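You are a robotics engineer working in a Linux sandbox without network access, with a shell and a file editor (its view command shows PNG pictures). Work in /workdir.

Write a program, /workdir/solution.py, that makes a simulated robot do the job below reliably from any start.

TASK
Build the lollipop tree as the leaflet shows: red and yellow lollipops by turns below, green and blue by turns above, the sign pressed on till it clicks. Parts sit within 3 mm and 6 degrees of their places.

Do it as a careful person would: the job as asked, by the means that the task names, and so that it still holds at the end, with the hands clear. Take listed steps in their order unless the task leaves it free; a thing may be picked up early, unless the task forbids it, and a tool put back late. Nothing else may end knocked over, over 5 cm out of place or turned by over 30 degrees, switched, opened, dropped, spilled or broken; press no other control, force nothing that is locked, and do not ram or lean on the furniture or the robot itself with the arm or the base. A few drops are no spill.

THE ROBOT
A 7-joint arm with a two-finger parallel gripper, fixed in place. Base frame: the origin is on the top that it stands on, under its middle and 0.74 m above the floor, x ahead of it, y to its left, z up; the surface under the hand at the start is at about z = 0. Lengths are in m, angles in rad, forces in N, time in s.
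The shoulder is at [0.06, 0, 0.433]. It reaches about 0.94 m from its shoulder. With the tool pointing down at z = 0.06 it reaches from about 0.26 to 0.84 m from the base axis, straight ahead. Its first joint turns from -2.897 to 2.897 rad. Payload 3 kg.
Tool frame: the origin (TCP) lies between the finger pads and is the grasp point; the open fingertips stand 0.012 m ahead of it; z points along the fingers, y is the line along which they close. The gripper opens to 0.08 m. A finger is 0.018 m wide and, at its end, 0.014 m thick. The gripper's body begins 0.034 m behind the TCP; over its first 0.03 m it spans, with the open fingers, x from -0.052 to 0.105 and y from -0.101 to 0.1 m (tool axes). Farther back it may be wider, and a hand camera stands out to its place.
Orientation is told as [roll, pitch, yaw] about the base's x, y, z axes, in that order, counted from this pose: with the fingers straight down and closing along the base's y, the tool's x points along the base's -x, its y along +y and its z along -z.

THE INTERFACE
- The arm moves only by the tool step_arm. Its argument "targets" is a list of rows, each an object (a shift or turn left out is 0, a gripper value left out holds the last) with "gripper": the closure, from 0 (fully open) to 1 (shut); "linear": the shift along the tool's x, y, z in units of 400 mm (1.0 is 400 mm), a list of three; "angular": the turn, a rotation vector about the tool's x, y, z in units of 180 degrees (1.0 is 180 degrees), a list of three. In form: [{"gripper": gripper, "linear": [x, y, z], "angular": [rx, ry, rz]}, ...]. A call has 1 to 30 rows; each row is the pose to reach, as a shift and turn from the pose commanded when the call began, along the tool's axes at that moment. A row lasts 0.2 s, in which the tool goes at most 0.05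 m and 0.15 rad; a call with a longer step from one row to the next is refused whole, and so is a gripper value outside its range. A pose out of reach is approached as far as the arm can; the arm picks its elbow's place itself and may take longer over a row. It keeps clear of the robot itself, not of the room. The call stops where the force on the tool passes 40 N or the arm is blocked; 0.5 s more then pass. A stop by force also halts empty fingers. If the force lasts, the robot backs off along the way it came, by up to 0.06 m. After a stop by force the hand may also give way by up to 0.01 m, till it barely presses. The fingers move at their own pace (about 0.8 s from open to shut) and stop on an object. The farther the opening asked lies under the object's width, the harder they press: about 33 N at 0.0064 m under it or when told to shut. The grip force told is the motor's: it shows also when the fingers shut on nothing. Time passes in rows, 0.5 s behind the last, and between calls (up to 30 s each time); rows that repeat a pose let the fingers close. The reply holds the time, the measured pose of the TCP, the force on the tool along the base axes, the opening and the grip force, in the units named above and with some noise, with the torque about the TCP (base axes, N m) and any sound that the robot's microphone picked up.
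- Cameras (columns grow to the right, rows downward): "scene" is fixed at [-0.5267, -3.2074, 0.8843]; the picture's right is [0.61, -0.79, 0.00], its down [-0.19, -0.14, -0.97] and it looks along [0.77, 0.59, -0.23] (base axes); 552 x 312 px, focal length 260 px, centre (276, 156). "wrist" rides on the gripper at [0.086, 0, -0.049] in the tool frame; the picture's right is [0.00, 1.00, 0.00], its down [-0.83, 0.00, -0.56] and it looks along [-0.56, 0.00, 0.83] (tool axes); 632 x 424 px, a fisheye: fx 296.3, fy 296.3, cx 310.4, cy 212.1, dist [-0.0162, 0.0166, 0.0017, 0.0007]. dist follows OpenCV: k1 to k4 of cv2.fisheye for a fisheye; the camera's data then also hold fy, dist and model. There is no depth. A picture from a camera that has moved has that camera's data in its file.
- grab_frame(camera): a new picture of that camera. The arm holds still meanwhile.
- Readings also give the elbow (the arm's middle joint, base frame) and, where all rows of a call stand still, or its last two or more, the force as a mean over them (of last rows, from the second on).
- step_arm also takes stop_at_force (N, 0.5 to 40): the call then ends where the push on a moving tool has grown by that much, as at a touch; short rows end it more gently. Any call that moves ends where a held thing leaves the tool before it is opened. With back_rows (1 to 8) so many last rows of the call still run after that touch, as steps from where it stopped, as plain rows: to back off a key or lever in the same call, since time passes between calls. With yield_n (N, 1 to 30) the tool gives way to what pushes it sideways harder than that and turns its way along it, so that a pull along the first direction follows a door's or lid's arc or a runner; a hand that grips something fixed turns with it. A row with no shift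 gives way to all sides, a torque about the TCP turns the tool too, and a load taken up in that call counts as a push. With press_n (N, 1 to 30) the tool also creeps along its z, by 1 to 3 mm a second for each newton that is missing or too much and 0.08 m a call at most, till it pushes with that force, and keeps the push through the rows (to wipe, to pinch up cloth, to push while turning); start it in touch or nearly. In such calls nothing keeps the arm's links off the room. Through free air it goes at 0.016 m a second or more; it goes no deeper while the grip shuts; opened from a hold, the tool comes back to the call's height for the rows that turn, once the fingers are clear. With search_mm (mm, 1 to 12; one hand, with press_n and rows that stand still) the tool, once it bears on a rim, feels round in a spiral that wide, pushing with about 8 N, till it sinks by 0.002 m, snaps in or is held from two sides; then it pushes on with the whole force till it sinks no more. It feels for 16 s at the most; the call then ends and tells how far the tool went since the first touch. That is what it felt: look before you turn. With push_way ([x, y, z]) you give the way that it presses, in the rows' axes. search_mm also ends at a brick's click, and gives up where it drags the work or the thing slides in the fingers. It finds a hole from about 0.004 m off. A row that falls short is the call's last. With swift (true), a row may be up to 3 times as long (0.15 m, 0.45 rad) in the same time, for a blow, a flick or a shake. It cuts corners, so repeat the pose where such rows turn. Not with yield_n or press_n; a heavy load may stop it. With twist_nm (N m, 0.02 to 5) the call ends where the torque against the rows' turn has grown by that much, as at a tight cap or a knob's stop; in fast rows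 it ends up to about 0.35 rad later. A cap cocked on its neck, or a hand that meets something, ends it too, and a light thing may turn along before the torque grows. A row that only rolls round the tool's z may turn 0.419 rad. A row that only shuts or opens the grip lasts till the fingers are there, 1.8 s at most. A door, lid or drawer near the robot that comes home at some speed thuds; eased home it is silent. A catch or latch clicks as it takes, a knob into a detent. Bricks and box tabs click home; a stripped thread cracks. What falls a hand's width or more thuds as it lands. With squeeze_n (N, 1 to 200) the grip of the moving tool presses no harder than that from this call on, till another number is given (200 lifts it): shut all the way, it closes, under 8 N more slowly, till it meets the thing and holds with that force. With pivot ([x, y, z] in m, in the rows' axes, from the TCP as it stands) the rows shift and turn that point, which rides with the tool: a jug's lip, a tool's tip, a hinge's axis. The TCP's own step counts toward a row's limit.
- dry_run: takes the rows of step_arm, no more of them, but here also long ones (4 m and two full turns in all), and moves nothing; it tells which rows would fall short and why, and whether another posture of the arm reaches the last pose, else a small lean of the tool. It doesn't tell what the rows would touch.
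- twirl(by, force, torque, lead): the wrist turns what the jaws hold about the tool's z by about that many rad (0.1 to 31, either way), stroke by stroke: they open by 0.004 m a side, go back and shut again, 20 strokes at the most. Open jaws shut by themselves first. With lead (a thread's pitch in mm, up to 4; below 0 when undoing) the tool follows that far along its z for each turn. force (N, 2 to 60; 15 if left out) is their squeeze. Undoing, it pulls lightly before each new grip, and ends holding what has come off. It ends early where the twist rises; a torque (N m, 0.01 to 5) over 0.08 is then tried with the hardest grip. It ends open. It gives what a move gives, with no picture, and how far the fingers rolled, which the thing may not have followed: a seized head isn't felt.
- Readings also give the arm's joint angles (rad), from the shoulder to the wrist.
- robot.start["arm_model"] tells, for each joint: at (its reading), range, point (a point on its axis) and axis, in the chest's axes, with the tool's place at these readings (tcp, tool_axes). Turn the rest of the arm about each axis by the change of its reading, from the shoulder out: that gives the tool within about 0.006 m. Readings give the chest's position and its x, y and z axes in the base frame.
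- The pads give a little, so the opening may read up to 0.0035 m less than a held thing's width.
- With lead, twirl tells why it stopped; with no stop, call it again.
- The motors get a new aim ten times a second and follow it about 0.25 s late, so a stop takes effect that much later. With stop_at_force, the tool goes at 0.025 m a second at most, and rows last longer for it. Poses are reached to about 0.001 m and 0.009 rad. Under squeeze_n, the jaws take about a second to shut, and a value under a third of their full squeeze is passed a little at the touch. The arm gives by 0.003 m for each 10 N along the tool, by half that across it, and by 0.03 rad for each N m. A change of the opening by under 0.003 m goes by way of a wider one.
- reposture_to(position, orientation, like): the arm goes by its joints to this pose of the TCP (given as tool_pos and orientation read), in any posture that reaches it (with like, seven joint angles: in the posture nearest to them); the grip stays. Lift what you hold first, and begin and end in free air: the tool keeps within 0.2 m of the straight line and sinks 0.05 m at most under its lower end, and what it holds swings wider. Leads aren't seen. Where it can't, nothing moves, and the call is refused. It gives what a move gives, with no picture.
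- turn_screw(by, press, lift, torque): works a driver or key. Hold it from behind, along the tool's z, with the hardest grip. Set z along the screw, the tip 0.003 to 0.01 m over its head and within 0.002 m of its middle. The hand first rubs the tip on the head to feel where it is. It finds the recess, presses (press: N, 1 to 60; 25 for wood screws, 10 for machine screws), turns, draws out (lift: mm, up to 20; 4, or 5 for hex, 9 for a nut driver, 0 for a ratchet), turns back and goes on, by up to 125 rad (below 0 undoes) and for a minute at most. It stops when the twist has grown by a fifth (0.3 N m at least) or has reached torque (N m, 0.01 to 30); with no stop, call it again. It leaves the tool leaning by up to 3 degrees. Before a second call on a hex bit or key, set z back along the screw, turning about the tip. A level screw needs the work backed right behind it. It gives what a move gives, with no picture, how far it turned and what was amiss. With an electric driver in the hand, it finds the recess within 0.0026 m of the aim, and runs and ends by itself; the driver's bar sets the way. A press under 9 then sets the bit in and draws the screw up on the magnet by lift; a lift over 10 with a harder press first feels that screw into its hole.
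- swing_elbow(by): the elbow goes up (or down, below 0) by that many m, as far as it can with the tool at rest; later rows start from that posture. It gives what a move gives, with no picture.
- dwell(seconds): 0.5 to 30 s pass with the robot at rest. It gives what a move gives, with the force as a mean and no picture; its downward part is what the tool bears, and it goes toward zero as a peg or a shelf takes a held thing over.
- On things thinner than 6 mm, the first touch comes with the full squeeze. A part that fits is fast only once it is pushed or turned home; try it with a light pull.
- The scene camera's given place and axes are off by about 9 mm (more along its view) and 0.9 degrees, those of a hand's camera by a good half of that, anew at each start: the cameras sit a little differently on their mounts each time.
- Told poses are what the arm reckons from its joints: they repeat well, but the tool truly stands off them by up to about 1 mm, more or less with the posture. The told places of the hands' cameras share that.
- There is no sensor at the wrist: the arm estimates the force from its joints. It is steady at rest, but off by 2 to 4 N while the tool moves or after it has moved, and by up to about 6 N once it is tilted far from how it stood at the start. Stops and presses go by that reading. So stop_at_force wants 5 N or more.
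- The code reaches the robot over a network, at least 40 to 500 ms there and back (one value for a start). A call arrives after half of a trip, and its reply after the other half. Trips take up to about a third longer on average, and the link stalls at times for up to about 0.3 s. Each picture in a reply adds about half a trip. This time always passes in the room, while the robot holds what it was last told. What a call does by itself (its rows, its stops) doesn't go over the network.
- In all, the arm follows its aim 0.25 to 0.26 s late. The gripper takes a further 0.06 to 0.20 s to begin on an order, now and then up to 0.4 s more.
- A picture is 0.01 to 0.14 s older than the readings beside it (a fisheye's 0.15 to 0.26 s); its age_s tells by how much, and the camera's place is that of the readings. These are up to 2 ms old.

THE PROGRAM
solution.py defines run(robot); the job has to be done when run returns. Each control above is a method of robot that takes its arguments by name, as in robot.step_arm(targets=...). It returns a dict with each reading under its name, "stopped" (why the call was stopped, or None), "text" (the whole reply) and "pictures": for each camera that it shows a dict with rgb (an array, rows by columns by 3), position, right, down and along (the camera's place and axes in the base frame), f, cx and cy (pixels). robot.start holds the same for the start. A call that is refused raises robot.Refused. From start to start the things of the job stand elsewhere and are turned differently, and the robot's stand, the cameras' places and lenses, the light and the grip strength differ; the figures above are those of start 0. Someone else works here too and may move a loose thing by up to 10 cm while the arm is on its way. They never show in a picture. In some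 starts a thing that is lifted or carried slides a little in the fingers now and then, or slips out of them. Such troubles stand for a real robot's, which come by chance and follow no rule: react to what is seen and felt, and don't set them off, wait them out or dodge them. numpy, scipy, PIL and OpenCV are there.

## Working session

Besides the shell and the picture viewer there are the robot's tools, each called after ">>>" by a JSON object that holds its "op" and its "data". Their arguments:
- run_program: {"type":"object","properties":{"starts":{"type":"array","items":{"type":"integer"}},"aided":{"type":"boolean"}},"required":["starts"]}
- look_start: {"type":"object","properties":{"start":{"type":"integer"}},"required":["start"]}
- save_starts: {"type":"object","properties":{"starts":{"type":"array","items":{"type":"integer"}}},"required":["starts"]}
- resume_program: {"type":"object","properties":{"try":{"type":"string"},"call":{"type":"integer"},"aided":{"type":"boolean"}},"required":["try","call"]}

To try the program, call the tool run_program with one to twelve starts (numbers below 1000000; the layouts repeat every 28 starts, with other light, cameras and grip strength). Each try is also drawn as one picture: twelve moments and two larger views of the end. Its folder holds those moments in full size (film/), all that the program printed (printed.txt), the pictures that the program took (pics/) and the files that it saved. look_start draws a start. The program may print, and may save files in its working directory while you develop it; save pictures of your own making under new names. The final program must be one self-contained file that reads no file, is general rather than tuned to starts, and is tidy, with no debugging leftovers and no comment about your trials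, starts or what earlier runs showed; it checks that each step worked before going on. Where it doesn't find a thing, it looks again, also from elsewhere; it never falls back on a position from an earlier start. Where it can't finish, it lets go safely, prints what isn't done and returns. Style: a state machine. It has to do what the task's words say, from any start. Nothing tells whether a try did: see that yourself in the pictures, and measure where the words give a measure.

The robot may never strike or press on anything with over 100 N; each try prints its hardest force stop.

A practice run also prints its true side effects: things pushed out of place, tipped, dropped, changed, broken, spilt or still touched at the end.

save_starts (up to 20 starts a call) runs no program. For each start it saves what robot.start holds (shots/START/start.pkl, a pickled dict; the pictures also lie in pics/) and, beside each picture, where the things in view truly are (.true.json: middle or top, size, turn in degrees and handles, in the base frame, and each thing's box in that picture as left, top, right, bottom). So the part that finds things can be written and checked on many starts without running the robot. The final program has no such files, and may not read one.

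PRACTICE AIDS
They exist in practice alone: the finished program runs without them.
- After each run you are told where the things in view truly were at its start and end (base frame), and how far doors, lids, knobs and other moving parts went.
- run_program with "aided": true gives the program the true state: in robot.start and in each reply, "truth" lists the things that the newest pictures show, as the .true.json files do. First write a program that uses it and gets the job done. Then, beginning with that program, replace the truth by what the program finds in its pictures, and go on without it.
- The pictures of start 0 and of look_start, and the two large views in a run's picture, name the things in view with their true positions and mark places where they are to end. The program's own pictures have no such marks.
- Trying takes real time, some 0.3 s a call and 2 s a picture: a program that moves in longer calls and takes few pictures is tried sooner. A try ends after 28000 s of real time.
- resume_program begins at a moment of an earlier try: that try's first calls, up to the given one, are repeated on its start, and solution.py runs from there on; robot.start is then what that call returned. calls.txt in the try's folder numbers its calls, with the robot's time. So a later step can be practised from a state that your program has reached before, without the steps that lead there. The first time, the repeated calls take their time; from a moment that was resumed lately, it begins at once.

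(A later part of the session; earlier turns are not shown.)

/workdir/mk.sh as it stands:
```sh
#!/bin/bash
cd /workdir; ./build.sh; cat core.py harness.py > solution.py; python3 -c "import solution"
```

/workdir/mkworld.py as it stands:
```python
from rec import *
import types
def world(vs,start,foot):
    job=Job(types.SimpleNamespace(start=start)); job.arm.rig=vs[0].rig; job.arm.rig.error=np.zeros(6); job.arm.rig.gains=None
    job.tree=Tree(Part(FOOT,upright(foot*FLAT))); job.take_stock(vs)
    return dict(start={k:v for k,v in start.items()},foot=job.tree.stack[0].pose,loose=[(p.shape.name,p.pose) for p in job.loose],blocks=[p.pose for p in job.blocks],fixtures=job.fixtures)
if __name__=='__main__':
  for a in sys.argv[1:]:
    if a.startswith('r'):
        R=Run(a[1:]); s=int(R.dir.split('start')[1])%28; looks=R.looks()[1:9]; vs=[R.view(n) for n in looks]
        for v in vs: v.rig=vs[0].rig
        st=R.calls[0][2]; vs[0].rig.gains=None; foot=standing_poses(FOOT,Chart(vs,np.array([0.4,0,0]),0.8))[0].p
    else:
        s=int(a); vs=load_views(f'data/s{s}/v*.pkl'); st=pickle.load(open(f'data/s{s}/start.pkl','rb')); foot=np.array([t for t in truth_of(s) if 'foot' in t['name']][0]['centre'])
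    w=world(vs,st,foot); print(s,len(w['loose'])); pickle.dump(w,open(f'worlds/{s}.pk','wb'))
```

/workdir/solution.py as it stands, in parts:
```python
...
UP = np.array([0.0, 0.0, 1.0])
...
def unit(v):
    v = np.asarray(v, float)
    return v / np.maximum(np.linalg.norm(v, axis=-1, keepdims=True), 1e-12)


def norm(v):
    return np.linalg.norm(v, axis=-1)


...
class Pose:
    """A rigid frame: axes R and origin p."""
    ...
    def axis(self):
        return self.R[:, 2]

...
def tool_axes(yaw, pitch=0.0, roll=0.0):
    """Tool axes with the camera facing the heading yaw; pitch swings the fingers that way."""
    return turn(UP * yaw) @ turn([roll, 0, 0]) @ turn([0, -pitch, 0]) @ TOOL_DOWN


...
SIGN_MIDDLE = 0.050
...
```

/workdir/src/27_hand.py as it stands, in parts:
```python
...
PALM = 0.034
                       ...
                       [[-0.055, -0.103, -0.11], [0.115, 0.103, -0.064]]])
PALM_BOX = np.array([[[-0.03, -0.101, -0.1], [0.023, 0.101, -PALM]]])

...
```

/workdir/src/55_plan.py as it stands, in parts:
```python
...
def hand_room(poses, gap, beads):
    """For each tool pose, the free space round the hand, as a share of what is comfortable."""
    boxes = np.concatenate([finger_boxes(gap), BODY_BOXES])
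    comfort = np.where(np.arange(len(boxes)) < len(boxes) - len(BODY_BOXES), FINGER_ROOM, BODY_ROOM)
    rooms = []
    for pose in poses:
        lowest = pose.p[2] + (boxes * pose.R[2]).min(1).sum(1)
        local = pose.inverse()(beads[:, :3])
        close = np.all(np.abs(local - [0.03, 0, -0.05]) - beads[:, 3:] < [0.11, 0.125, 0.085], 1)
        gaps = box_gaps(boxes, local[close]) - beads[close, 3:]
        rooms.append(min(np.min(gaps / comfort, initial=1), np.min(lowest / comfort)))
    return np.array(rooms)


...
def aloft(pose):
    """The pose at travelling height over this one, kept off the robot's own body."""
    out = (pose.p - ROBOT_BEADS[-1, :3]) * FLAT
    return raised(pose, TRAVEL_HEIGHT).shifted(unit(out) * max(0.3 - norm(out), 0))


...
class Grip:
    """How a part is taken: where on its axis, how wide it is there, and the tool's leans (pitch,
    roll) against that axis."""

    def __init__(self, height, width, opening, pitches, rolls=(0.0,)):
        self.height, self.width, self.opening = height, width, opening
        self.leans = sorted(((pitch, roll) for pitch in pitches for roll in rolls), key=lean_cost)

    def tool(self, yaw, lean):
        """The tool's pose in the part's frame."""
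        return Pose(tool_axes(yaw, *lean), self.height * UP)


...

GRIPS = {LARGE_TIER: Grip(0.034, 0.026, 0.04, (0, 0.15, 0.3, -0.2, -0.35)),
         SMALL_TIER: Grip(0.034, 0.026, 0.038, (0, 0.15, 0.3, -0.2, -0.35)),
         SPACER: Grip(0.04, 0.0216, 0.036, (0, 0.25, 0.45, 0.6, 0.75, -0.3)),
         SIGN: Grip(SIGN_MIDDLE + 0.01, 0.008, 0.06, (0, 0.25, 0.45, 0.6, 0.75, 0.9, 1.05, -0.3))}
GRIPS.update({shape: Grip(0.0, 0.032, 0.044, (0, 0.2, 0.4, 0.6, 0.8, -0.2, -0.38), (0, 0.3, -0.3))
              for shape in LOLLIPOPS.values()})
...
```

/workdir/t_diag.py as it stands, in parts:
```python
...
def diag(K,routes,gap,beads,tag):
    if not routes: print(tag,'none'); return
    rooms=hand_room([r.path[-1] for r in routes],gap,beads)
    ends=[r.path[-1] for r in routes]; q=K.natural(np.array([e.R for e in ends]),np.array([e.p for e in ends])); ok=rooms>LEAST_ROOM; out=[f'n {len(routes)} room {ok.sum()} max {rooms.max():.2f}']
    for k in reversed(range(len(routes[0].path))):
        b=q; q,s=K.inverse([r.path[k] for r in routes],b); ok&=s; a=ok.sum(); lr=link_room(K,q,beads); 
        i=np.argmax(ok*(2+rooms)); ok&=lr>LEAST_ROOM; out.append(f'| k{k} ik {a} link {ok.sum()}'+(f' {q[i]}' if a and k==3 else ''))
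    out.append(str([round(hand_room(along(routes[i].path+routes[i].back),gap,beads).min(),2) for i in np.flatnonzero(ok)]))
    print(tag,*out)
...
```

```bash
cd /workdir
python3 - <<'E'
p='/workdir/src/27_hand.py'; s=open(p).read()
a=s.index('BODY_BOXES'); b=s.index('PALM_BOX')
s=s[:a]+'''BODY_BOXES = np.array([[[-0.025, -0.103, -0.11], [0.025, 0.103, -PALM]],
                       [[-0.054, -0.026, -0.11], [-0.025, 0.026, -0.042]],
                       [[0.025, -0.026, -0.12], [0.112, 0.026, -0.046]]])
'''+s[b:]
open(p,'w').write(s)
p='/workdir/src/55_plan.py'; s=open(p).read()
s=s.replace('''    """The pose at travelling height over this one, kept off the robot's own body."""''','''    """The pose at travelling height over this one, or as near to that as the arm is at ease."""''')
s=s.replace("unit(out) * max(0.3 - norm(out), 0)","unit(out) * (np.clip(norm(out), 0.35, 0.72) - norm(out))")
s=s.replace('''    """How a part is taken: where on its axis, how wide it is there, and the tool's leans (pitch,
    roll) against that axis."""

    def __init__(self, height, width, opening, pitches, rolls=(0.0,)):
        self.height, self.width, self.opening = height, width, opening
''','''    """How a part is taken: where on its axis, how far short of that the tool stays, how wide the
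    part is there, and the tool's leans (pitch, roll) against that axis."""

    def __init__(self, height, short, width, opening, pitches, rolls=(0.0,)):
        self.height, self.short, self.width, self.opening = height, short, width, opening
''')
s=s.replace("return Pose(tool_axes(yaw, *lean), self.height * UP)","return Pose(tool_axes(yaw, *lean), self.height * UP) @ Pose(p=-self.short * UP)")
s=s.replace("Grip(0.034, 0.026","Grip(0.034, 0, 0.026").replace("Grip(0.04, 0.0216","Grip(0.04, 0, 0.0216").replace("Grip(0.0, 0.032","Grip(0, 0, 0.032")
s=s.replace("Grip(SIGN_MIDDLE + 0.01, 0.008, 0.06, (0, 0.25, 0.45, 0.6, 0.75, 0.9, 1.05, -0.3))","Grip(SIGN_MIDDLE, 0.016, 0.008, 0.066, (0, 0.25, 0.45, 0.6, 0.75, 0.9, -0.3))")
open(p,'w').write(s)
E
./mk.sh;  export OMP_NUM_THREADS=1; python3 t_plan.py 0 1 2 3 6 & python3 t_plan.py 10 11 15 18 21 27; wait
```

```text
No part to go on with was found within reach.
No part to go on with was found within reach.
0 63s FAIL large tier 0.0/0.0<0.25,0.0> 0.0/0.0 0.3/0.0<0.6,0.0> 2.0/0.1<0.4,0> 1.3/0.0<0.2,0> 0.6/0.2<-0.38,0> 0.0/0.0 0.0/0.1 0.2/1.1<-0.2,0> 0.0/0.2<-0.2,0> FAIL red lollipop [('red', array([0.21, 0.16])), ('green', array([0.75, 0.12])), ('green', array([0.29, 0.23])), ('blue', array([0.26, 0.17])), ('blue', array([0.69, 0.14]))][('(l 5.0)', 'red'), ('(s 0.0)', 'green'), ('(s 2.0)', 'green'), ('(s 1.0)', 'blue'), ('(s 3.0)', 'blue')]
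No part to go on with was found within reach.
10 67s 0.0/0.0 0.1/0.0<0.45,0.0> 0.1/0.0<0.15,0.0> 0.2/0.0<0.45,0.0> 0.9/0.0<0.4,0> 0.3/0.0<0.4,0> 0.0/0.1 0.0/0.0 0.0/0.2 0.0/0.2 FAIL red lollipop [('red', array([0.23, 0.06])), ('yellow', array([0.27, 0.12])), ('green', array([0.64, 0.06])), ('green', array([0.22, 0.11])), ('blue', array([0.68, 0.1 ])), ('blue', array([0.28, 0.07]))][('(l 5.0)', 'red'), ('(l 4.0)', 'yellow'), ('(s 1.0)', 'green'), ('(s 3.0)', 'green'), ('(s 0.0)', 'blue'), ('(s 2.0)', 'blue')]
1 22s 0.0/0.0 0.1/0.0<0.45,0.0> 0.0/0.0 0.4/0.0<0.45,0.0> 2.1/0.0<-0.38,0> 0.4/0.0<-0.2,0> 0.2/0.0<-0.2,0> 0.1/0.0 0.0/0.1 0.0/0.2 0.0/0.0<-0.2,0> 0.0/0.4<-0.2,0> 0.2/0.0<0.4,0> 0.4/0.1<-0.2,0> 0.0/0.6 0.0/0.2
No part to go on with was found within reach.
No part to go on with was found within reach.
11 25s FAIL large tier 0.0/0.0<0.25,0.0> 0.0/0.0 0.4/0.0<0.6,0.0> 1.9/0.0<-0.38,0> 0.8/0.0<0.6,0> 0.0/0.0 0.0/0.1<-0.2,0> 0.0/0.3 0.2/1.3<-0.2,0> FAIL red lollipop [('red', array([0.2 , 0.12])), ('yellow', array([0.19, 0.17])), ('green', array([0.29, 0.18])), ('green', array([0.81, 0.06])), ('blue', array([0.24, 0.13])), ('blue', array([0.78, 0.12]))][('(l 2.0)', 'red'), ('(l 5.0)', 'yellow'), ('(s 1.0)', 'green'), ('(s 3.0)', 'green'), ('(s 0.0)', 'blue'), ('(s 2.0)', 'blue')]
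No part to go on with was found within reach.
2 45s 0.0/0.0 0.4/0.0<0.45,0.0> 0.0/0.0 0.3/0.0<-0.3,0.0> 0.1/0.0<0.6,0> 1.2/0.0<0.6,0> 0.4/0.3<0.6,0> 0.0/0.0 0.0/0.1 0.0/0.3<-0.2,0> 0.1/0.1<-0.2,0> FAIL red lollipop [('red', array([0.21, 0.01])), ('green', array([ 0.57, -0.45])), ('green', array([0.24, 0.05])), ('blue', array([ 0.63, -0.49])), ('blue', array([ 0.25, -0.02]))][('(l 2.0)', 'red'), ('(s 0.0)', 'green'), ('(s 2.0)', 'green'), ('(s 1.0)', 'blue'), ('(s 3.0)', 'blue')]
No part to go on with was found within reach.
15 38s 0.0/0.0 0.2/0.0<-0.3,0.0> 0.0/0.0 0.1/0.0<0.45,0.0> 1.8/0.2<-0.38,0> 0.1/0.0<-0.38,0> 0.0/0.1<0.4,0> 0.0/0.0 0.0/0.0 0.0/0.0<-0.2,0> 0.0/0.2 FAIL red lollipop [('red', array([0.25, 0.11])), ('green', array([0.64, 0.08])), ('green', array([0.22, 0.15])), ('blue', array([0.7 , 0.12])), ('blue', array([0.29, 0.14]))][('(l 4.0)', 'red'), ('(s 0.0)', 'green'), ('(s 2.0)', 'green'), ('(s 1.0)', 'blue'), ('(s 3.0)', 'blue')]
No part to go on with was found within reach.
3 35s 0.0/0.0 0.0/0.0<0.25,0.0> 0.1/0.0 0.0/0.0<0.25,0.0> 0.7/0.1<0.6,0> 0.3/0.2<0.8,0> 1.3/0.1<0.6,0> 0.0/0.2 0.0/0.0 0.0/0.1 0.0/0.0<-0.2,0> FAIL red lollipop [('red', array([ 0.19, -0.02])), ('green', array([ 0.56, -0.44])), ('green', array([ 0.24, -0.  ])), ('blue', array([ 0.63, -0.43])), ('blue', array([ 0.2 , -0.07]))][('(l 4.0)', 'red'), ('(s 0.0)', 'green'), ('(s 2.0)', 'green'), ('(s 1.0)', 'blue'), ('(s 3.0)', 'blue')]
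No part to go on with was found within reach.
18 56s 0.0/0.0 0.0/0.0<0.25,0.0> 0.0/0.0 0.2/0.0<0.25,0.0> 1.0/0.0<-0.2,0> 0.9/0.0<-0.2,0> 0.2/0.0<-0.2,0> 0.0/0.2 0.0/0.0 0.0/0.0<-0.2,0> 0.0/0.2 FAIL red lollipop [('red', array([ 0.29, -0.03])), ('green', array([ 0.58, -0.42])), ('green', array([ 0.33, -0.  ])), ('blue', array([ 0.65, -0.44])), ('blue', array([ 0.32, -0.07]))][('(l 0.0)', 'red'), ('(s 0.0)', 'green'), ('(s 2.0)', 'green'), ('(s 1.0)', 'blue'), ('(s 3.0)', 'blue')]
No part to go on with was found within reach.
No part to go on with was found within reach.
6 22s FAIL large tier 0.2/0.0 0.0/0.0 0.0/0.0<0.45,0.0> 2.4/0.0<-0.38,0> 1.1/0.0<-0.2,0> 0.5/0.0<0.2,0> 0.3/0.0<-0.2,0> 0.0/0.2 0.0/0.1 0.3/0.0<-0.2,0> FAIL red lollipop [('red', array([0.53, 0.7 ])), ('green', array([0.04, 0.37])), ('green', array([0.57, 0.67])), ('blue', array([0.06, 0.31])), ('blue', array([0.5 , 0.67]))][('(l 5.0)', 'red'), ('(s 0.0)', 'green'), ('(s 2.0)', 'green'), ('(s 1.0)', 'blue'), ('(s 3.0)', 'blue')]
No part to go on with was found within reach.
21 63s 0.0/0.0 1.2/0.0<0.45,0.0> 0.1/0.0 0.3/0.0<0.75,0.0> 2.2/0.2<-0.38,0> 0.4/0.2<-0.38,0> 0.2/0.0<0.4,0> 0.0/0.0 0.0/0.1 0.0/0.1<-0.2,0> 0.0/0.1 FAIL red lollipop [('red', array([ 0.22, -0.12])), ('green', array([ 0.47, -0.37])), ('green', array([ 0.25, -0.07])), ('blue', array([ 0.54, -0.41])), ('blue', array([ 0.27, -0.14]))][('(l 6.0)', 'red'), ('(s 1.0)', 'green'), ('(s 3.0)', 'green'), ('(s 0.0)', 'blue'), ('(s 2.0)', 'blue')]
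No part to go on with was found within reach.
No part to go on with was found within reach.
27 76s FAIL large tier 0.0/0.0<0.25,0.0> 0.0/0.0 0.4/0.0<0.75,0.0> 1.7/0.0<0.4,0> 0.9/0.1<-0.2,0> 0.5/0.0<-0.2,0> 0.4/0.0 0.2/0.1<-0.2,0> 0.2/1.2<-0.2,0> 0.0/0.2<-0.2,0> FAIL red lollipop [('red', array([0.27, 0.12])), ('green', array([0.36, 0.18])), ('green', array([0.77, 0.12])), ('blue', array([0.32, 0.12])), ('blue', array([0.72, 0.17]))][('(l 5.0)', 'red'), ('(s 1.0)', 'green'), ('(s 3.0)', 'green'), ('(s 0.0)', 'blue'), ('(s 2.0)', 'blue')]
```

```bash
cd /workdir && sed -i 's/out.append(str(\[round(hand_room(along(routes\[i\].path+routes\[i\].back),gap,beads).min(),2) for i in np.flatnonzero(ok)\]))/out.append(str(np.array([hand_room(along(routes[i].path+routes[i].back),gap,beads).min() for i in np.flatnonzero(ok)])))/' t_diag.py; for s in 0 6 11 27; do python3 t_diag.py $s large; done; python3 t_diag.py 1 red | head -8
```

```text
foot [ 0.49  0.08 -0.  ]
[0.26 0.   0.  ] 0.4793704022034844
(0, 0.0) n 36 room 8 max 1.00 | k3 ik 0 link 0 | k2 ik 0 link 0 | k1 ik 0 link 0 | k0 ik 0 link 0 []
(0.15, 0.0) n 36 room 8 max 1.00 | k3 ik 8 link 8 [-0.32  0.72  0.33  2.96  0.44 -0.4  -3.2 ] | k2 ik 5 link 5 | k1 ik 4 link 4 | k0 ik 0 link 0 []
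(-0.2, 0.0) n 36 room 7 max 1.00 | k3 ik 1 link 1 [-0.46  0.72  0.37  2.96  0.38 -0.36  0.24] | k2 ik 1 link 1 | k1 ik 1 link 1 | k0 ik 0 link 0 []
(0.3, 0.0) n 36 room 9 max 1.00 | k3 ik 9 link 9 [-0.35  0.64  0.16  2.93 -0.06 -0.15 -2.71] | k2 ik 9 link 9 | k1 ik 0 link 0 | k0 ik 0 link 0 []
(-0.35, 0.0) n 36 room 14 max 1.00 | k3 ik 9 link 9 [-0.39  0.63  0.2   2.91 -0.03 -0.07  0.38] | k2 ik 9 link 9 | k1 ik 4 link 4 | k0 ik 4 link 4 [0.95 0.97 0.96 0.93]
foot [ 0.34  0.43 -0.  ]
[0.22 0.18 0.  ] 0.771772324789518
(0, 0.0) n 36 room 0 max -0.47 | k3 ik 0 link 0 | k2 ik 0 link 0 | k1 ik 0 link 0 | k0 ik 0 link 0 []
(0.15, 0.0) n 36 room 0 max -0.11 | k3 ik 0 link 0 | k2 ik 0 link 0 | k1 ik 0 link 0 | k0 ik 0 link 0 []
(-0.2, 0.0) n 36 room 0 max -0.26 | k3 ik 0 link 0 | k2 ik 0 link 0 | k1 ik 0 link 0 | k0 ik 0 link 0 []
(0.3, 0.0) n 36 room 3 max 0.37 | k3 ik 3 link 3 [ 0.38  0.64  0.24  2.86 -0.03 -0.08 -2.59] | k2 ik 3 link 3 | k1 ik 3 link 3 | k0 ik 3 link 3 [0.35 0.37 0.25]
(-0.35, 0.0) n 36 room 0 max 0.25 | k3 ik 0 link 0 | k2 ik 0 link 0 | k1 ik 0 link 0 | k0 ik 0 link 0 []
foot [ 0.51  0.06 -0.  ]
[ 0.28 -0.06  0.  ] 0.19511747611314698
(0, 0.0) n 36 room 18 max 1.00 | k3 ik 0 link 0 | k2 ik 0 link 0 | k1 ik 0 link 0 | k0 ik 0 link 0 []
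(0.15, 0.0) n 36 room 16 max 1.00 | k3 ik 14 link 14 [-0.41  0.65  0.06  2.92 -0.05 -0.28 -2.78] | k2 ik 14 link 14 | k1 ik 2 link 2 | k0 ik 0 link 0 []
(-0.2, 0.0) n 36 room 26 max 1.00 | k3 ik 15 link 15 [ 0.1   0.68 -0.15  2.92  0.13 -0.31 -0.87] | k2 ik 15 link 15 | k1 ik 6 link 6 | k0 ik 4 link 4 [0.76 0.64 0.64 0.73]
(0.3, 0.0) n 36 room 16 max 1.00 | k3 ik 16 link 16 [-0.64  0.62  0.19  2.87 -0.02 -0.06 -2.73] | k2 ik 16 link 16 | k1 ik 11 link 11 | k0 ik 9 link 9 [0.37 0.67 1.   1.   1.   1.   1.   1.   1.  ]
(-0.35, 0.0) n 36 room 26 max 1.00 | k3 ik 17 link 17 [ 0.05  0.6  -0.19  2.84 -0.04  0.04 -0.28] | k2 ik 17 link 17 | k1 ik 7 link 7 | k0 ik 6 link 6 [1.   1.   1.   0.39 0.71 1.  ]
foot [ 0.51  0.07 -0.  ]
[ 0.29 -0.04  0.  ] 0.4890705893893419
(0, 0.0) n 36 room 31 max 1.00 | k3 ik 0 link 0 | k2 ik 0 link 0 | k1 ik 0 link 0 | k0 ik 0 link 0 []
(0.15, 0.0) n 36 room 29 max 1.00 | k3 ik 18 link 18 [-0.39  0.67  0.09  2.92 -0.08 -0.32 -2.47] | k2 ik 18 link 18 | k1 ik 5 link 5 | k0 ik 0 link 0 []
(-0.2, 0.0) n 36 room 36 max 1.00 | k3 ik 19 link 19 [ 0.11  0.65 -0.12  2.9   0.08 -0.22 -0.56] | k2 ik 19 link 19 | k1 ik 8 link 8 | k0 ik 6 link 6 [1. 1. 1. 1. 1. 1.]
(0.3, 0.0) n 36 room 25 max 1.00 | k3 ik 19 link 19 [-0.61  0.64  0.24  2.87 -0.04 -0.09 -2.6 ] | k2 ik 19 link 19 | k1 ik 12 link 12 | k0 ik 10 link 10 [0.97 1.   1.   1.   1.   1.   1.   1.   1.   1.  ]
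(-0.35, 0.0) n 36 room 36 max 1.00 | k3 ik 21 link 21 [ 0.28  0.62 -0.25  2.84 -0.04  0.01 -0.4 ] | k2 ik 21 link 21 | k1 ik 8 link 8 | k0 ik 7 link 7 [1.   1.   1.   1.   0.78 1.   1.  ]
foot [ 0.53 -0.18 -0.  ]
[ 0.33 -0.08  0.09] -0.00010034126148888647
(0, 0) n 36 room 8 max 0.90 | k3 ik 8 link 8 [-0.12  0.43 -0.26  2.96 -0.44 -0.26  0.07] | k2 ik 8 link 8 | k1 ik 0 link 0 | k0 ik 0 link 0 []
(0.2, 0) n 36 room 8 max 0.90 | k3 ik 6 link 6 [ 0.54  0.57 -0.72  2.96 -0.54 -0.33  1.99] | k2 ik 4 link 4 | k1 ik 3 link 3 | k0 ik 3 link 3 [0.62 0.64 0.62]
(-0.2, 0) n 36 room 8 max 0.90 | k3 ik 6 link 6 [ 0.54  0.57 -0.72  2.96 -0.53 -0.33 -1.15] | k2 ik 6 link 6 | k1 ik 3 link 3 | k0 ik 3 link 3 [0.62 0.62 0.64]
(-0.38, 0) n 36 room 6 max 0.79 | k3 ik 4 link 4 [-0.47  0.37  0.19  2.78  1.24  0.31  0.04] | k2 ik 4 link 4 | k1 ik 1 link 1 | k0 ik 1 link 1 [0.32]
(0.4, 0) n 36 room 6 max 0.75 | k3 ik 2 link 2 [-0.52  0.38  0.21  2.78  1.    0.33 -3.06] | k2 ik 2 link 2 | k1 ik 1 link 1 | k0 ik 1 link 1 [0.28]
(0, 0.3) n 36 room 6 max 0.90 | k3 ik 4 link 4 [-0.43  0.38  0.06  2.75 -2.05  0.31 -1.64] | k2 ik 4 link 4 | k1 ik 2 link 2 | k0 ik 2 link 2 [0.25 0.25]
```

```bash
cd /workdir; ls; wc -l src/*.py
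```

```text
build.sh
core.py
data
dev.py
geomfit.py
harness.py
lay.py
lib0.py
lib1.py
mk.sh
mkworld.py
pics
rec.py
runs
shots
show.py
solution.py
src
start0
t_cal.py
t_diag.py
t_find.py
t_plan.py
t_v.py
tmp
tools_montage.py
worlds
    7 src/00_head.py
   88 src/10_geometry.py
   67 src/20_kinematics.py
  165 src/25_shapes.py
   61 src/26_kit.py
   30 src/27_hand.py
   86 src/30_camera.py
   66 src/35_fit.py
  137 src/40_find.py
   67 src/45_tree.py
   71 src/50_arm.py
  178 src/55_plan.py
  230 src/70_job.py
 1253 total
```

```bash
cd /workdir; cat src/00_head.py src/10_geometry.py src/20_kinematics.py src/25_shapes.py src/26_kit.py src/27_hand.py
```

```text
"""Builds the lollipop tree."""

import cv2
import numpy as np
from scipy import ndimage
from scipy.optimize import least_squares
from scipy.spatial.transform import Rotation
# ---------------------------------------------------------------- geometry

UP = np.array([0.0, 0.0, 1.0])
FLAT = np.array([1.0, 1.0, 0.0])
TOOL_DOWN = np.diag([-1.0, 1.0, -1.0])


def unit(v):
    v = np.asarray(v, float)
    return v / np.maximum(np.linalg.norm(v, axis=-1, keepdims=True), 1e-12)


def norm(v):
    return np.linalg.norm(v, axis=-1)


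def wrap(angle, period=2 * np.pi):
    return (angle + period / 2) % period - period / 2


def turn(rotvec):
    return Rotation.from_rotvec(np.array(rotvec, float)).as_matrix()


def turn_of(matrix):
    return Rotation.from_matrix(matrix).as_rotvec()


def heading(angle):
    angle = np.asarray(angle, float)
    return np.stack([np.cos(angle), np.sin(angle), np.zeros_like(angle)], -1)


def bearing(v):
    return np.arctan2(v[..., 1], v[..., 0])


def turn_onto(a, b):
    """The smallest rotation that takes direction a to direction b."""
    axis = np.cross(a, b)
    return turn(unit(axis) * np.arctan2(norm(axis), np.dot(a, b)))


class Pose:
    """A rigid frame: axes R and origin p."""

    def __init__(self, R=None, p=(0.0, 0.0, 0.0)):
        self.R = np.eye(3) if R is None else np.array(R, float)
        self.p = np.array(p, float)

    def __matmul__(self, other):
        return Pose(self.R @ other.R, self.R @ other.p + self.p)

    def __call__(self, points):
        return np.asarray(points, float) @ self.R.T + self.p

    def inverse(self):
        return Pose(self.R.T, -self.R.T @ self.p)

    def shifted(self, shift):
        return Pose(self.R, self.p + shift)

    def nudged(self, twist):
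        """Shifted by twist[:3] and turned by twist[3:], both along its own axes."""
        return self @ Pose(turn(twist[3:]), twist[:3])

    def towards(self, other, share):
        return Pose(self.R @ turn(share * turn_of(self.R.T @ other.R)), self.p + share * (other.p - self.p))

    def gap_to(self, other):
        return norm(other.p - self.p), norm(turn_of(self.R.T @ other.R))

    @property
    def axis(self):
        return self.R[:, 2]

    @property
    def yaw(self):
        return bearing(self.R[:, 0])


def upright(position, yaw=0.0):
    return Pose(turn(UP * yaw), position)


def tool_axes(yaw, pitch=0.0, roll=0.0):
    """Tool axes with the camera facing the heading yaw; pitch swings the fingers that way."""
    return turn(UP * yaw) @ turn([roll, 0, 0]) @ turn([0, -pitch, 0]) @ TOOL_DOWN
# ---------------------------------------------------------------- kinematics

class Kinematics:
    """Forward and inverse kinematics of the arm, for many postures at once."""

    def __init__(self, start):
        model = start['arm_model']
        chest = Pose(np.array(start['chest axes']).T, start['chest position'])
        self.zero = np.array(model['at'])
        self.low, self.high = np.array(model['range']).T
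        self.points = chest(model['point'])
        self.axes = unit(np.array(model['axis']) @ chest.R.T)
        u, _, vt = np.linalg.svd(np.array(model['tool_axes']).T)
        self.tool = chest @ Pose(u @ vt, model['tcp'])
        self.skew = np.cross(np.eye(3)[None], self.axes[:, None])

    def forward(self, q):
        """Tool axes, tool places, joint points and joint axes for postures q (n x 7)."""
        change = np.atleast_2d(q) - self.zero
        n = len(change)
        R, p = np.tile(np.eye(3), (n, 1, 1)), np.zeros((n, 3))
        points, axes = np.empty((n, 7, 3)), np.empty((n, 7, 3))
        for j, K in enumerate(self.skew):
            points[:, j], axes[:, j] = R @ self.points[j] + p, R @ self.axes[j]
            angle = change[:, j, None, None]
            R = R @ (np.eye(3) + np.sin(angle) * K + (1 - np.cos(angle)) * (K @ K))
            p = points[:, j] - R @ self.points[j]
        return R @ self.tool.R, R @ self.tool.p + p, points, axes

    def natural(self, R, p):
        """Elbow-up postures from which to solve for these tool poses."""
        wrist = p - 0.2 * R[:, :, 2]
        q = np.tile([0.0, 0.3, 0.0, 2.1, 0.0, 0.75, 0.0], (len(p), 1))
        q[:, 0] = bearing(wrist - self.points[0])
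        middle = (self.low[6] + self.high[6]) / 2
        q[:, 6] = middle + wrap(q[:, 0] - bearing(R[:, :, 1]) + np.pi / 2 - middle)
        return q

    def strain(self, q):
        """How awkward the postures are: near a joint's limit, stretched out or twisted."""
        spare = np.minimum(q - self.low, self.high - q)
        spare[:, 3] = np.minimum(spare[:, 3], q[:, 3] - 0.45)
        return np.sum((np.maximum(0.35 - spare, 0) / 0.25) ** 2, 1) + 0.1 * np.sum(q[:, [2, 4]] ** 2, 1)

    def inverse(self, poses, seeds=None, margin=0.08, rounds=40):
        """Postures for the tool poses, and which of them were reached inside the joint limits."""
        R, p = np.array([t.R for t in poses]), np.array([t.p for t in poses])
        low, high = self.low + margin, self.high - margin
        q = np.clip(self.natural(R, p) if seeds is None else np.array(seeds, float), low, high)
        for k in range(rounds + 1):
            Rq, pq, points, axes = self.forward(q)
            error = np.hstack([p - pq, 0.3 * turn_of(R @ Rq.transpose(0, 2, 1))])
            if k == rounds:
                return q, norm(error) < 5e-4
            J = np.concatenate([np.cross(axes, pq[:, None] - points), 0.3 * axes], 2).transpose(0, 2, 1)
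            pull = 0.5 * (np.maximum(low + 0.35 - q, 0) - np.maximum(q - high + 0.35, 0))
            pull[:, [2, 4]] -= [0.3, 0.1] * q[:, [2, 4]]
            pull *= k < rounds - 8
            free = np.ones_like(q)
            for _ in range(2):
                Jf, wish = J * free[:, None], pull * free
                rest = error - (Jf @ wish[..., None])[..., 0]
                gain = np.linalg.solve(Jf @ Jf.transpose(0, 2, 1) + 2e-4 * np.eye(6), rest[..., None])
                step = wish + (Jf.transpose(0, 2, 1) @ gain)[..., 0]
                free = free * ~(((q <= low) & (step < 0)) | ((q >= high) & (step > 0)))
            step *= np.minimum(1, 0.4 / np.maximum(np.abs(step).max(1, keepdims=True), 1e-9))
            q = np.clip(q + step, low, high)
# ---------------------------------------------------------------- shapes

TABLE_RGB = np.array([150.0, 125.0, 95.0])


def linear(rgb):
    return (np.asarray(rgb, np.float32) / 255) ** 2.2


def tint(light):
    """Colour without brightness, which shadows leave alone."""
    return light / (light.sum(-1, keepdims=True) + 0.01)


class Paint:
    """A colour as it looks once the table has been balanced to TABLE_RGB. Its contrast is the
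    change at an edge against the table: three numbers for the light, three for the tint."""

    def __init__(self, rgb, hue, saturation, least_value):
        light, table = linear(rgb), linear(TABLE_RGB)
        self.contrast = np.append(0.6 * unit(light - table), 0.5 * unit(tint(light) - tint(table)))
        self.hue, self.saturation, self.least_value = hue, saturation, least_value

    def covers(self, hsv):
        low, high = self.hue
        return (((hsv[..., 0] - low) % 360 <= high - low) & (hsv[..., 2] >= self.least_value)
                & (hsv[..., 1] >= self.saturation[0]) & (hsv[..., 1] <= self.saturation[1]))


PAINTS = {
    'table': Paint(TABLE_RGB, (24, 46), (0.25, 0.5), 50),
    'white': Paint((190, 178, 165), (0, 360), (0.0, 0.25), 120),
    'teal': Paint((45, 115, 112), (145, 200), (0.2, 1.0), 30),
    'pink': Paint((190, 50, 95), (320, 378), (0.25, 1.0), 60),
    'red': Paint((185, 45, 45), (348, 373), (0.5, 1.0), 60),
    'yellow': Paint((220, 170, 45), (36, 56), (0.6, 1.0), 100),
    'green': Paint((70, 135, 55), (80, 135), (0.35, 1.0), 45),
    'blue': Paint((60, 95, 160), (205, 240), (0.35, 1.0), 50),
}
WHITER = unit([4.0, 5.0, 7.0, 0.0, 0.0, 0.0])
DARKER = -unit([1.0, 1.0, 1.0, 0.0, 0.0, 0.0])
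ANY_CONTRAST = np.zeros(6)


def spokes(axis, count):
    """Evenly spread unit vectors at right angles to the axis."""
    first = unit(np.cross(axis, np.eye(3)[np.argmin(np.abs(axis))]))
    angles = np.arange(count)[:, None] * 2 * np.pi / count
    return np.cos(angles) * first + np.sin(angles) * np.cross(axis, first)


def count_round(radius, spacing):
    return int(np.clip(2 * np.pi * radius / spacing, 8, 160))


class Drum:
    """A solid cylinder. Its outline is sought by `contrast`; with None it only hides things."""

    def __init__(self, start, end, radius, contrast):
        self.start, self.radius, self.contrast = np.array(start, float), radius, contrast
        self.axis, self.length = unit(end - self.start), norm(end - self.start)

    def outline(self, eye, spacing):
        """Points of the silhouette, with their tangents and outward directions."""
        out = spokes(self.axis, count_round(self.radius, spacing))
        pieces = []
        for height, side in ((0.0, -1), (self.length, 1)):
            rim = self.start + height * self.axis + self.radius * out
            edge = ((eye - rim) @ self.axis * side > 0) != (np.sum((eye - rim) * out, 1) > 0)
            pieces.append((rim[edge], np.cross(self.axis, out[edge]), out[edge] + side * self.axis))
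        across = eye - self.start - self.axis * ((eye - self.start) @ self.axis)
        share = self.radius / max(norm(across), 1e-9)
        heights = np.arange(spacing / 2, self.length, spacing)[:, None]
        for side in (-1, 1) if share < 1 else ():
            out = unit(across) * share + side * np.cross(self.axis, unit(across)) * np.sqrt(1 - share ** 2)
            same = np.ones_like(heights)
            pieces.append((self.start + self.radius * out + heights * self.axis, same * self.axis, same * out))
        return [np.concatenate(column) for column in zip(*pieces)]

    def crossed(self, points, ways, pad):
        """Which rays from the points meet the drum, grown by pad."""
        height, rise = (points - self.start) @ self.axis, ways @ self.axis + 1e-12
        off, drift = points - self.start - height[:, None] * self.axis, ways - rise[:, None] * self.axis
        a, b = np.sum(drift * drift, 1) + 1e-12, np.sum(off * drift, 1)
        square = b * b - a * (np.sum(off * off, 1) - (self.radius + pad) ** 2)
        root = np.sqrt(np.maximum(square, 0))
        ends = np.sort([(-pad - height) / rise, (self.length + pad - height) / rise], 0)
        enter, leave = np.maximum((-b - root) / a, ends[0]), np.minimum((root - b) / a, ends[1])
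        return (square > 0) & (leave > np.maximum(enter, 0))

    def beads(self):
        """Spheres (x, y, z, radius) that stand for the drum in clearance checks."""
        if self.length > 1.5 * self.radius:
            size = min(self.radius, self.length / 2)
            heights = np.linspace(size / 2, self.length - size / 2, int(self.length / size / 1.2) + 1)
            centres, size = self.start + heights[:, None] * self.axis, self.radius
        else:
            size = max(self.length / 2, 0.003)
            radii = np.arange(self.radius - size, 0, -0.016)
            centres = np.vstack([r * spokes(self.axis, count_round(r, 0.008 if r == radii[0] else 0.016))
                                 for r in radii]) + self.start + self.axis * self.length / 2
        return np.column_stack([centres, np.full(len(centres), size)])


class Ball:
    def __init__(self, centre, radius, contrast):
        self.centre, self.radius, self.contrast = np.array(centre, float), radius, contrast

    def outline(self, eye, spacing):
        way, share = unit(eye - self.centre), min(self.radius / norm(eye - self.centre), 1)
        out = spokes(way, count_round(self.radius, spacing))
        return self.centre + self.radius * (share * way + np.sqrt(1 - share ** 2) * out), np.cross(way, out), out

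    def crossed(self, points, ways, pad):
        ahead = np.maximum(np.sum((self.centre - points) * ways, 1), 0)
        return norm(points + ahead[:, None] * ways - self.centre) < self.radius + pad

    def beads(self):
        return np.array([[*self.centre, self.radius]])


class Hole:
    """The dark mouth of a bore, seen only from near its axis."""

    contrast = DARKER

    def __init__(self, centre, axis, radius):
        self.centre, self.axis, self.radius = np.array(centre, float), axis, radius

    def outline(self, eye, spacing):
        facing = unit(eye - self.centre) @ self.axis > 0.7
        out = spokes(self.axis, count_round(self.radius, spacing / 2))[:None if facing else 0]
        return self.centre + self.radius * out, np.cross(self.axis, out), out


class Shape:
    """A part's solids and holes in its own frame, whose z runs up along the part."""

    def __init__(self, name, paint, solids, holes=(), core=()):
        self.name, self.paint, self.solids, self.holes = name, paint, solids, list(holes)
        self.core = np.array(core, float)
        self.beads = np.vstack([solid.beads() for solid in solids])

    def crossed(self, points, ways, pad, but=None):
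        met = np.zeros(len(points), bool)
        for solid in self.solids:
            if solid is not but:
                met |= solid.crossed(points, ways, pad)
        return met

    def outline(self, eye, spacing):
        """The visible edges from this eye: points, tangents, outward directions, contrasts."""
        drawn = [item for item in self.solids + self.holes if item.contrast is not None]
        pieces = [item.outline(eye, spacing) for item in drawn]
        points, tangents, outward = (np.concatenate(column) for column in zip(*pieces))
        owner = np.repeat(np.arange(len(drawn)), [len(piece[0]) for piece in pieces])
        contrast = np.array([item.contrast for item in drawn])[owner]
        hole = np.array([isinstance(item, Hole) for item in drawn])[owner]
        ways = unit(eye - points)
        seen = ~self.crossed(points + 0.004 * hole[:, None] * ways, ways, -0.0002)
        for solid in self.solids:
            if solid.contrast is not None:
                alike = (contrast == solid.contrast).all(1) & (owner != drawn.index(solid)) & ~hole
                seen &= ~(alike & solid.crossed(points, -ways, 0.0007))
        return points[seen], tangents[seen], outward[seen], contrast[seen]
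# ---------------------------------------------------------------- the kit

POLE_TOP = 0.185
SOCKET_LEAN = np.radians(20)
SOCKET_DEPTH = 0.022
HEAD_RADIUS = 0.016
STICK_REACH = 0.084
SIGN_MIDDLE = 0.050
TEAL = PAINTS['teal'].contrast
TEAL_TINT = TEAL * [0, 0, 0, 2, 2, 2]


def ring(radius, z, count=12):
    return radius * spokes(UP, count) + z * UP


def tier_shape(name, radius, socket_radius, count):
    solids = [Drum(0.0012 * UP, 0.005 * UP, radius, WHITER), Drum(0.004 * UP, 0.034 * UP, 0.013, WHITER)]
    holes, mouths = [Hole(0.034 * UP, UP, 0.0054)], []
    for k in range(count):
        spoke = upright((0, 0, 0), 2 * np.pi * k / count)
        mouth = spoke @ Pose(turn([0, SOCKET_LEAN, 0]), (socket_radius, 0, 0.027))
        solids.append(Drum(mouth([0, 0, -0.023]), mouth.p, 0.006, WHITER))
        holes.append(Hole(mouth([0, 0, -0.0018]), mouth.axis, 0.0025))
        mouths.append(mouth)
    shape = Shape(name, 'white', solids, holes, ring(0.62 * radius, 0.005))
    shape.radius, shape.mouths = radius, mouths
    return shape


def lollipop_shape(paint):
    return Shape(paint + ' lollipop', paint,
                 [Ball((0, 0, 0), HEAD_RADIUS, PAINTS[paint].contrast), Drum(-0.019 * UP, -0.009 * UP, 0.0115, None),
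                  Drum(-0.031 * UP, -0.019 * UP, 0.006, None), Drum(-STICK_REACH * UP, -0.03 * UP, 0.002, ANY_CONTRAST)],
                 core=np.vstack([ring(0.008, 0.004), ring(0.004, -0.006, 4)]))


FOOT = Shape('foot', 'teal', [Drum(0 * UP, 0.015 * UP, 0.072, TEAL_TINT), Drum(0.015 * UP, 0.04 * UP, 0.013, None),
                              Drum(0.04 * UP, POLE_TOP * UP, 0.005, None)], core=ring(0.055, 0.017))
LARGE_TIER = tier_shape('large tier', 0.068, 0.0631, 8)
SMALL_TIER = tier_shape('small tier', 0.046, 0.0422, 4)
SPACER = Shape('spacer', 'teal', [Drum(0 * UP, 0.044 * UP, 0.0108, TEAL)], [Hole(0.044 * UP, UP, 0.0058)],
               np.linspace(0.006, 0.038, 8)[:, None] * UP)
SIGN = Shape('sign', 'pink', [Drum(0 * UP, 0.021 * UP, 0.0093, TEAL),
                              Drum([0, -0.004, SIGN_MIDDLE], np.array([0, 0.004, SIGN_MIDDLE]), 0.028, ANY_CONTRAST)],
             core=SIGN_MIDDLE * UP + 0.02 * spokes(np.array([0.0, 1.0, 0.0]), 12))
BLOCK_PIECE = Shape('block', None, [Drum(0 * UP, 0.03 * UP, 0.032, None)])
LOLLIPOPS = {paint: lollipop_shape(paint) for paint in ('red', 'yellow', 'green', 'blue')}


class Part:
    def __init__(self, shape, pose):
        self.shape, self.pose = shape, pose

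    def beads(self, pose=None):
        pose = self.pose if pose is None else pose
        return np.column_stack([pose(self.shape.beads[:, :3]), self.shape.beads[:, 3]])

    def hides(self, points, eye):
        back = self.pose.inverse()
        return self.shape.crossed(back(points), unit(back(eye) - back(points)), 0.0015)
# ---------------------------------------------------------------- the hand

PALM = 0.034
FULL_GAP = 0.08
BODY_BOXES = np.array([[[-0.025, -0.103, -0.11], [0.025, 0.103, -PALM]],
                       [[-0.054, -0.026, -0.11], [-0.025, 0.026, -0.042]],
                       [[0.025, -0.026, -0.12], [0.112, 0.026, -0.046]]])
PALM_BOX = np.array([[[-0.03, -0.101, -0.1], [0.023, 0.101, -PALM]]])


def finger_boxes(gap):
    """Boxes (low corner, high corner) round the two fingers, in the tool frame."""
    one = np.array([[[-0.009, 0.0, -0.008], [0.009, 0.0145, 0.012]],
                    [[-0.010, 0.003, -0.016], [0.010, 0.021, -0.008]],
                    [[-0.011, 0.006, -PALM], [0.011, 0.0265, -0.016]]]) + [0, gap / 2, 0]
    return np.concatenate([one, np.sort(one * [1, -1, 1], 1)])


def box_gaps(boxes, points):
    """Distances of points (... x 3) from each box; below zero inside."""
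    over = np.maximum(boxes[:, 0] - points[..., None, :], points[..., None, :] - boxes[:, 1])
    return norm(np.maximum(over, 0)) + np.minimum(over.max(-1), 0)


def boxes_between(boxes, eye, points, pad):
    """Which points are hidden from the eye by one of the boxes."""
    way = (points - eye)[..., None, :] + 1e-12
    ends = (boxes[:, 0] - pad - eye) / way, (boxes[:, 1] + pad - eye) / way
    enter, leave = np.minimum(*ends).max(-1), np.maximum(*ends).min(-1)
    return ((enter < leave) & (enter < 1) & (leave > 0)).any(-1)
```

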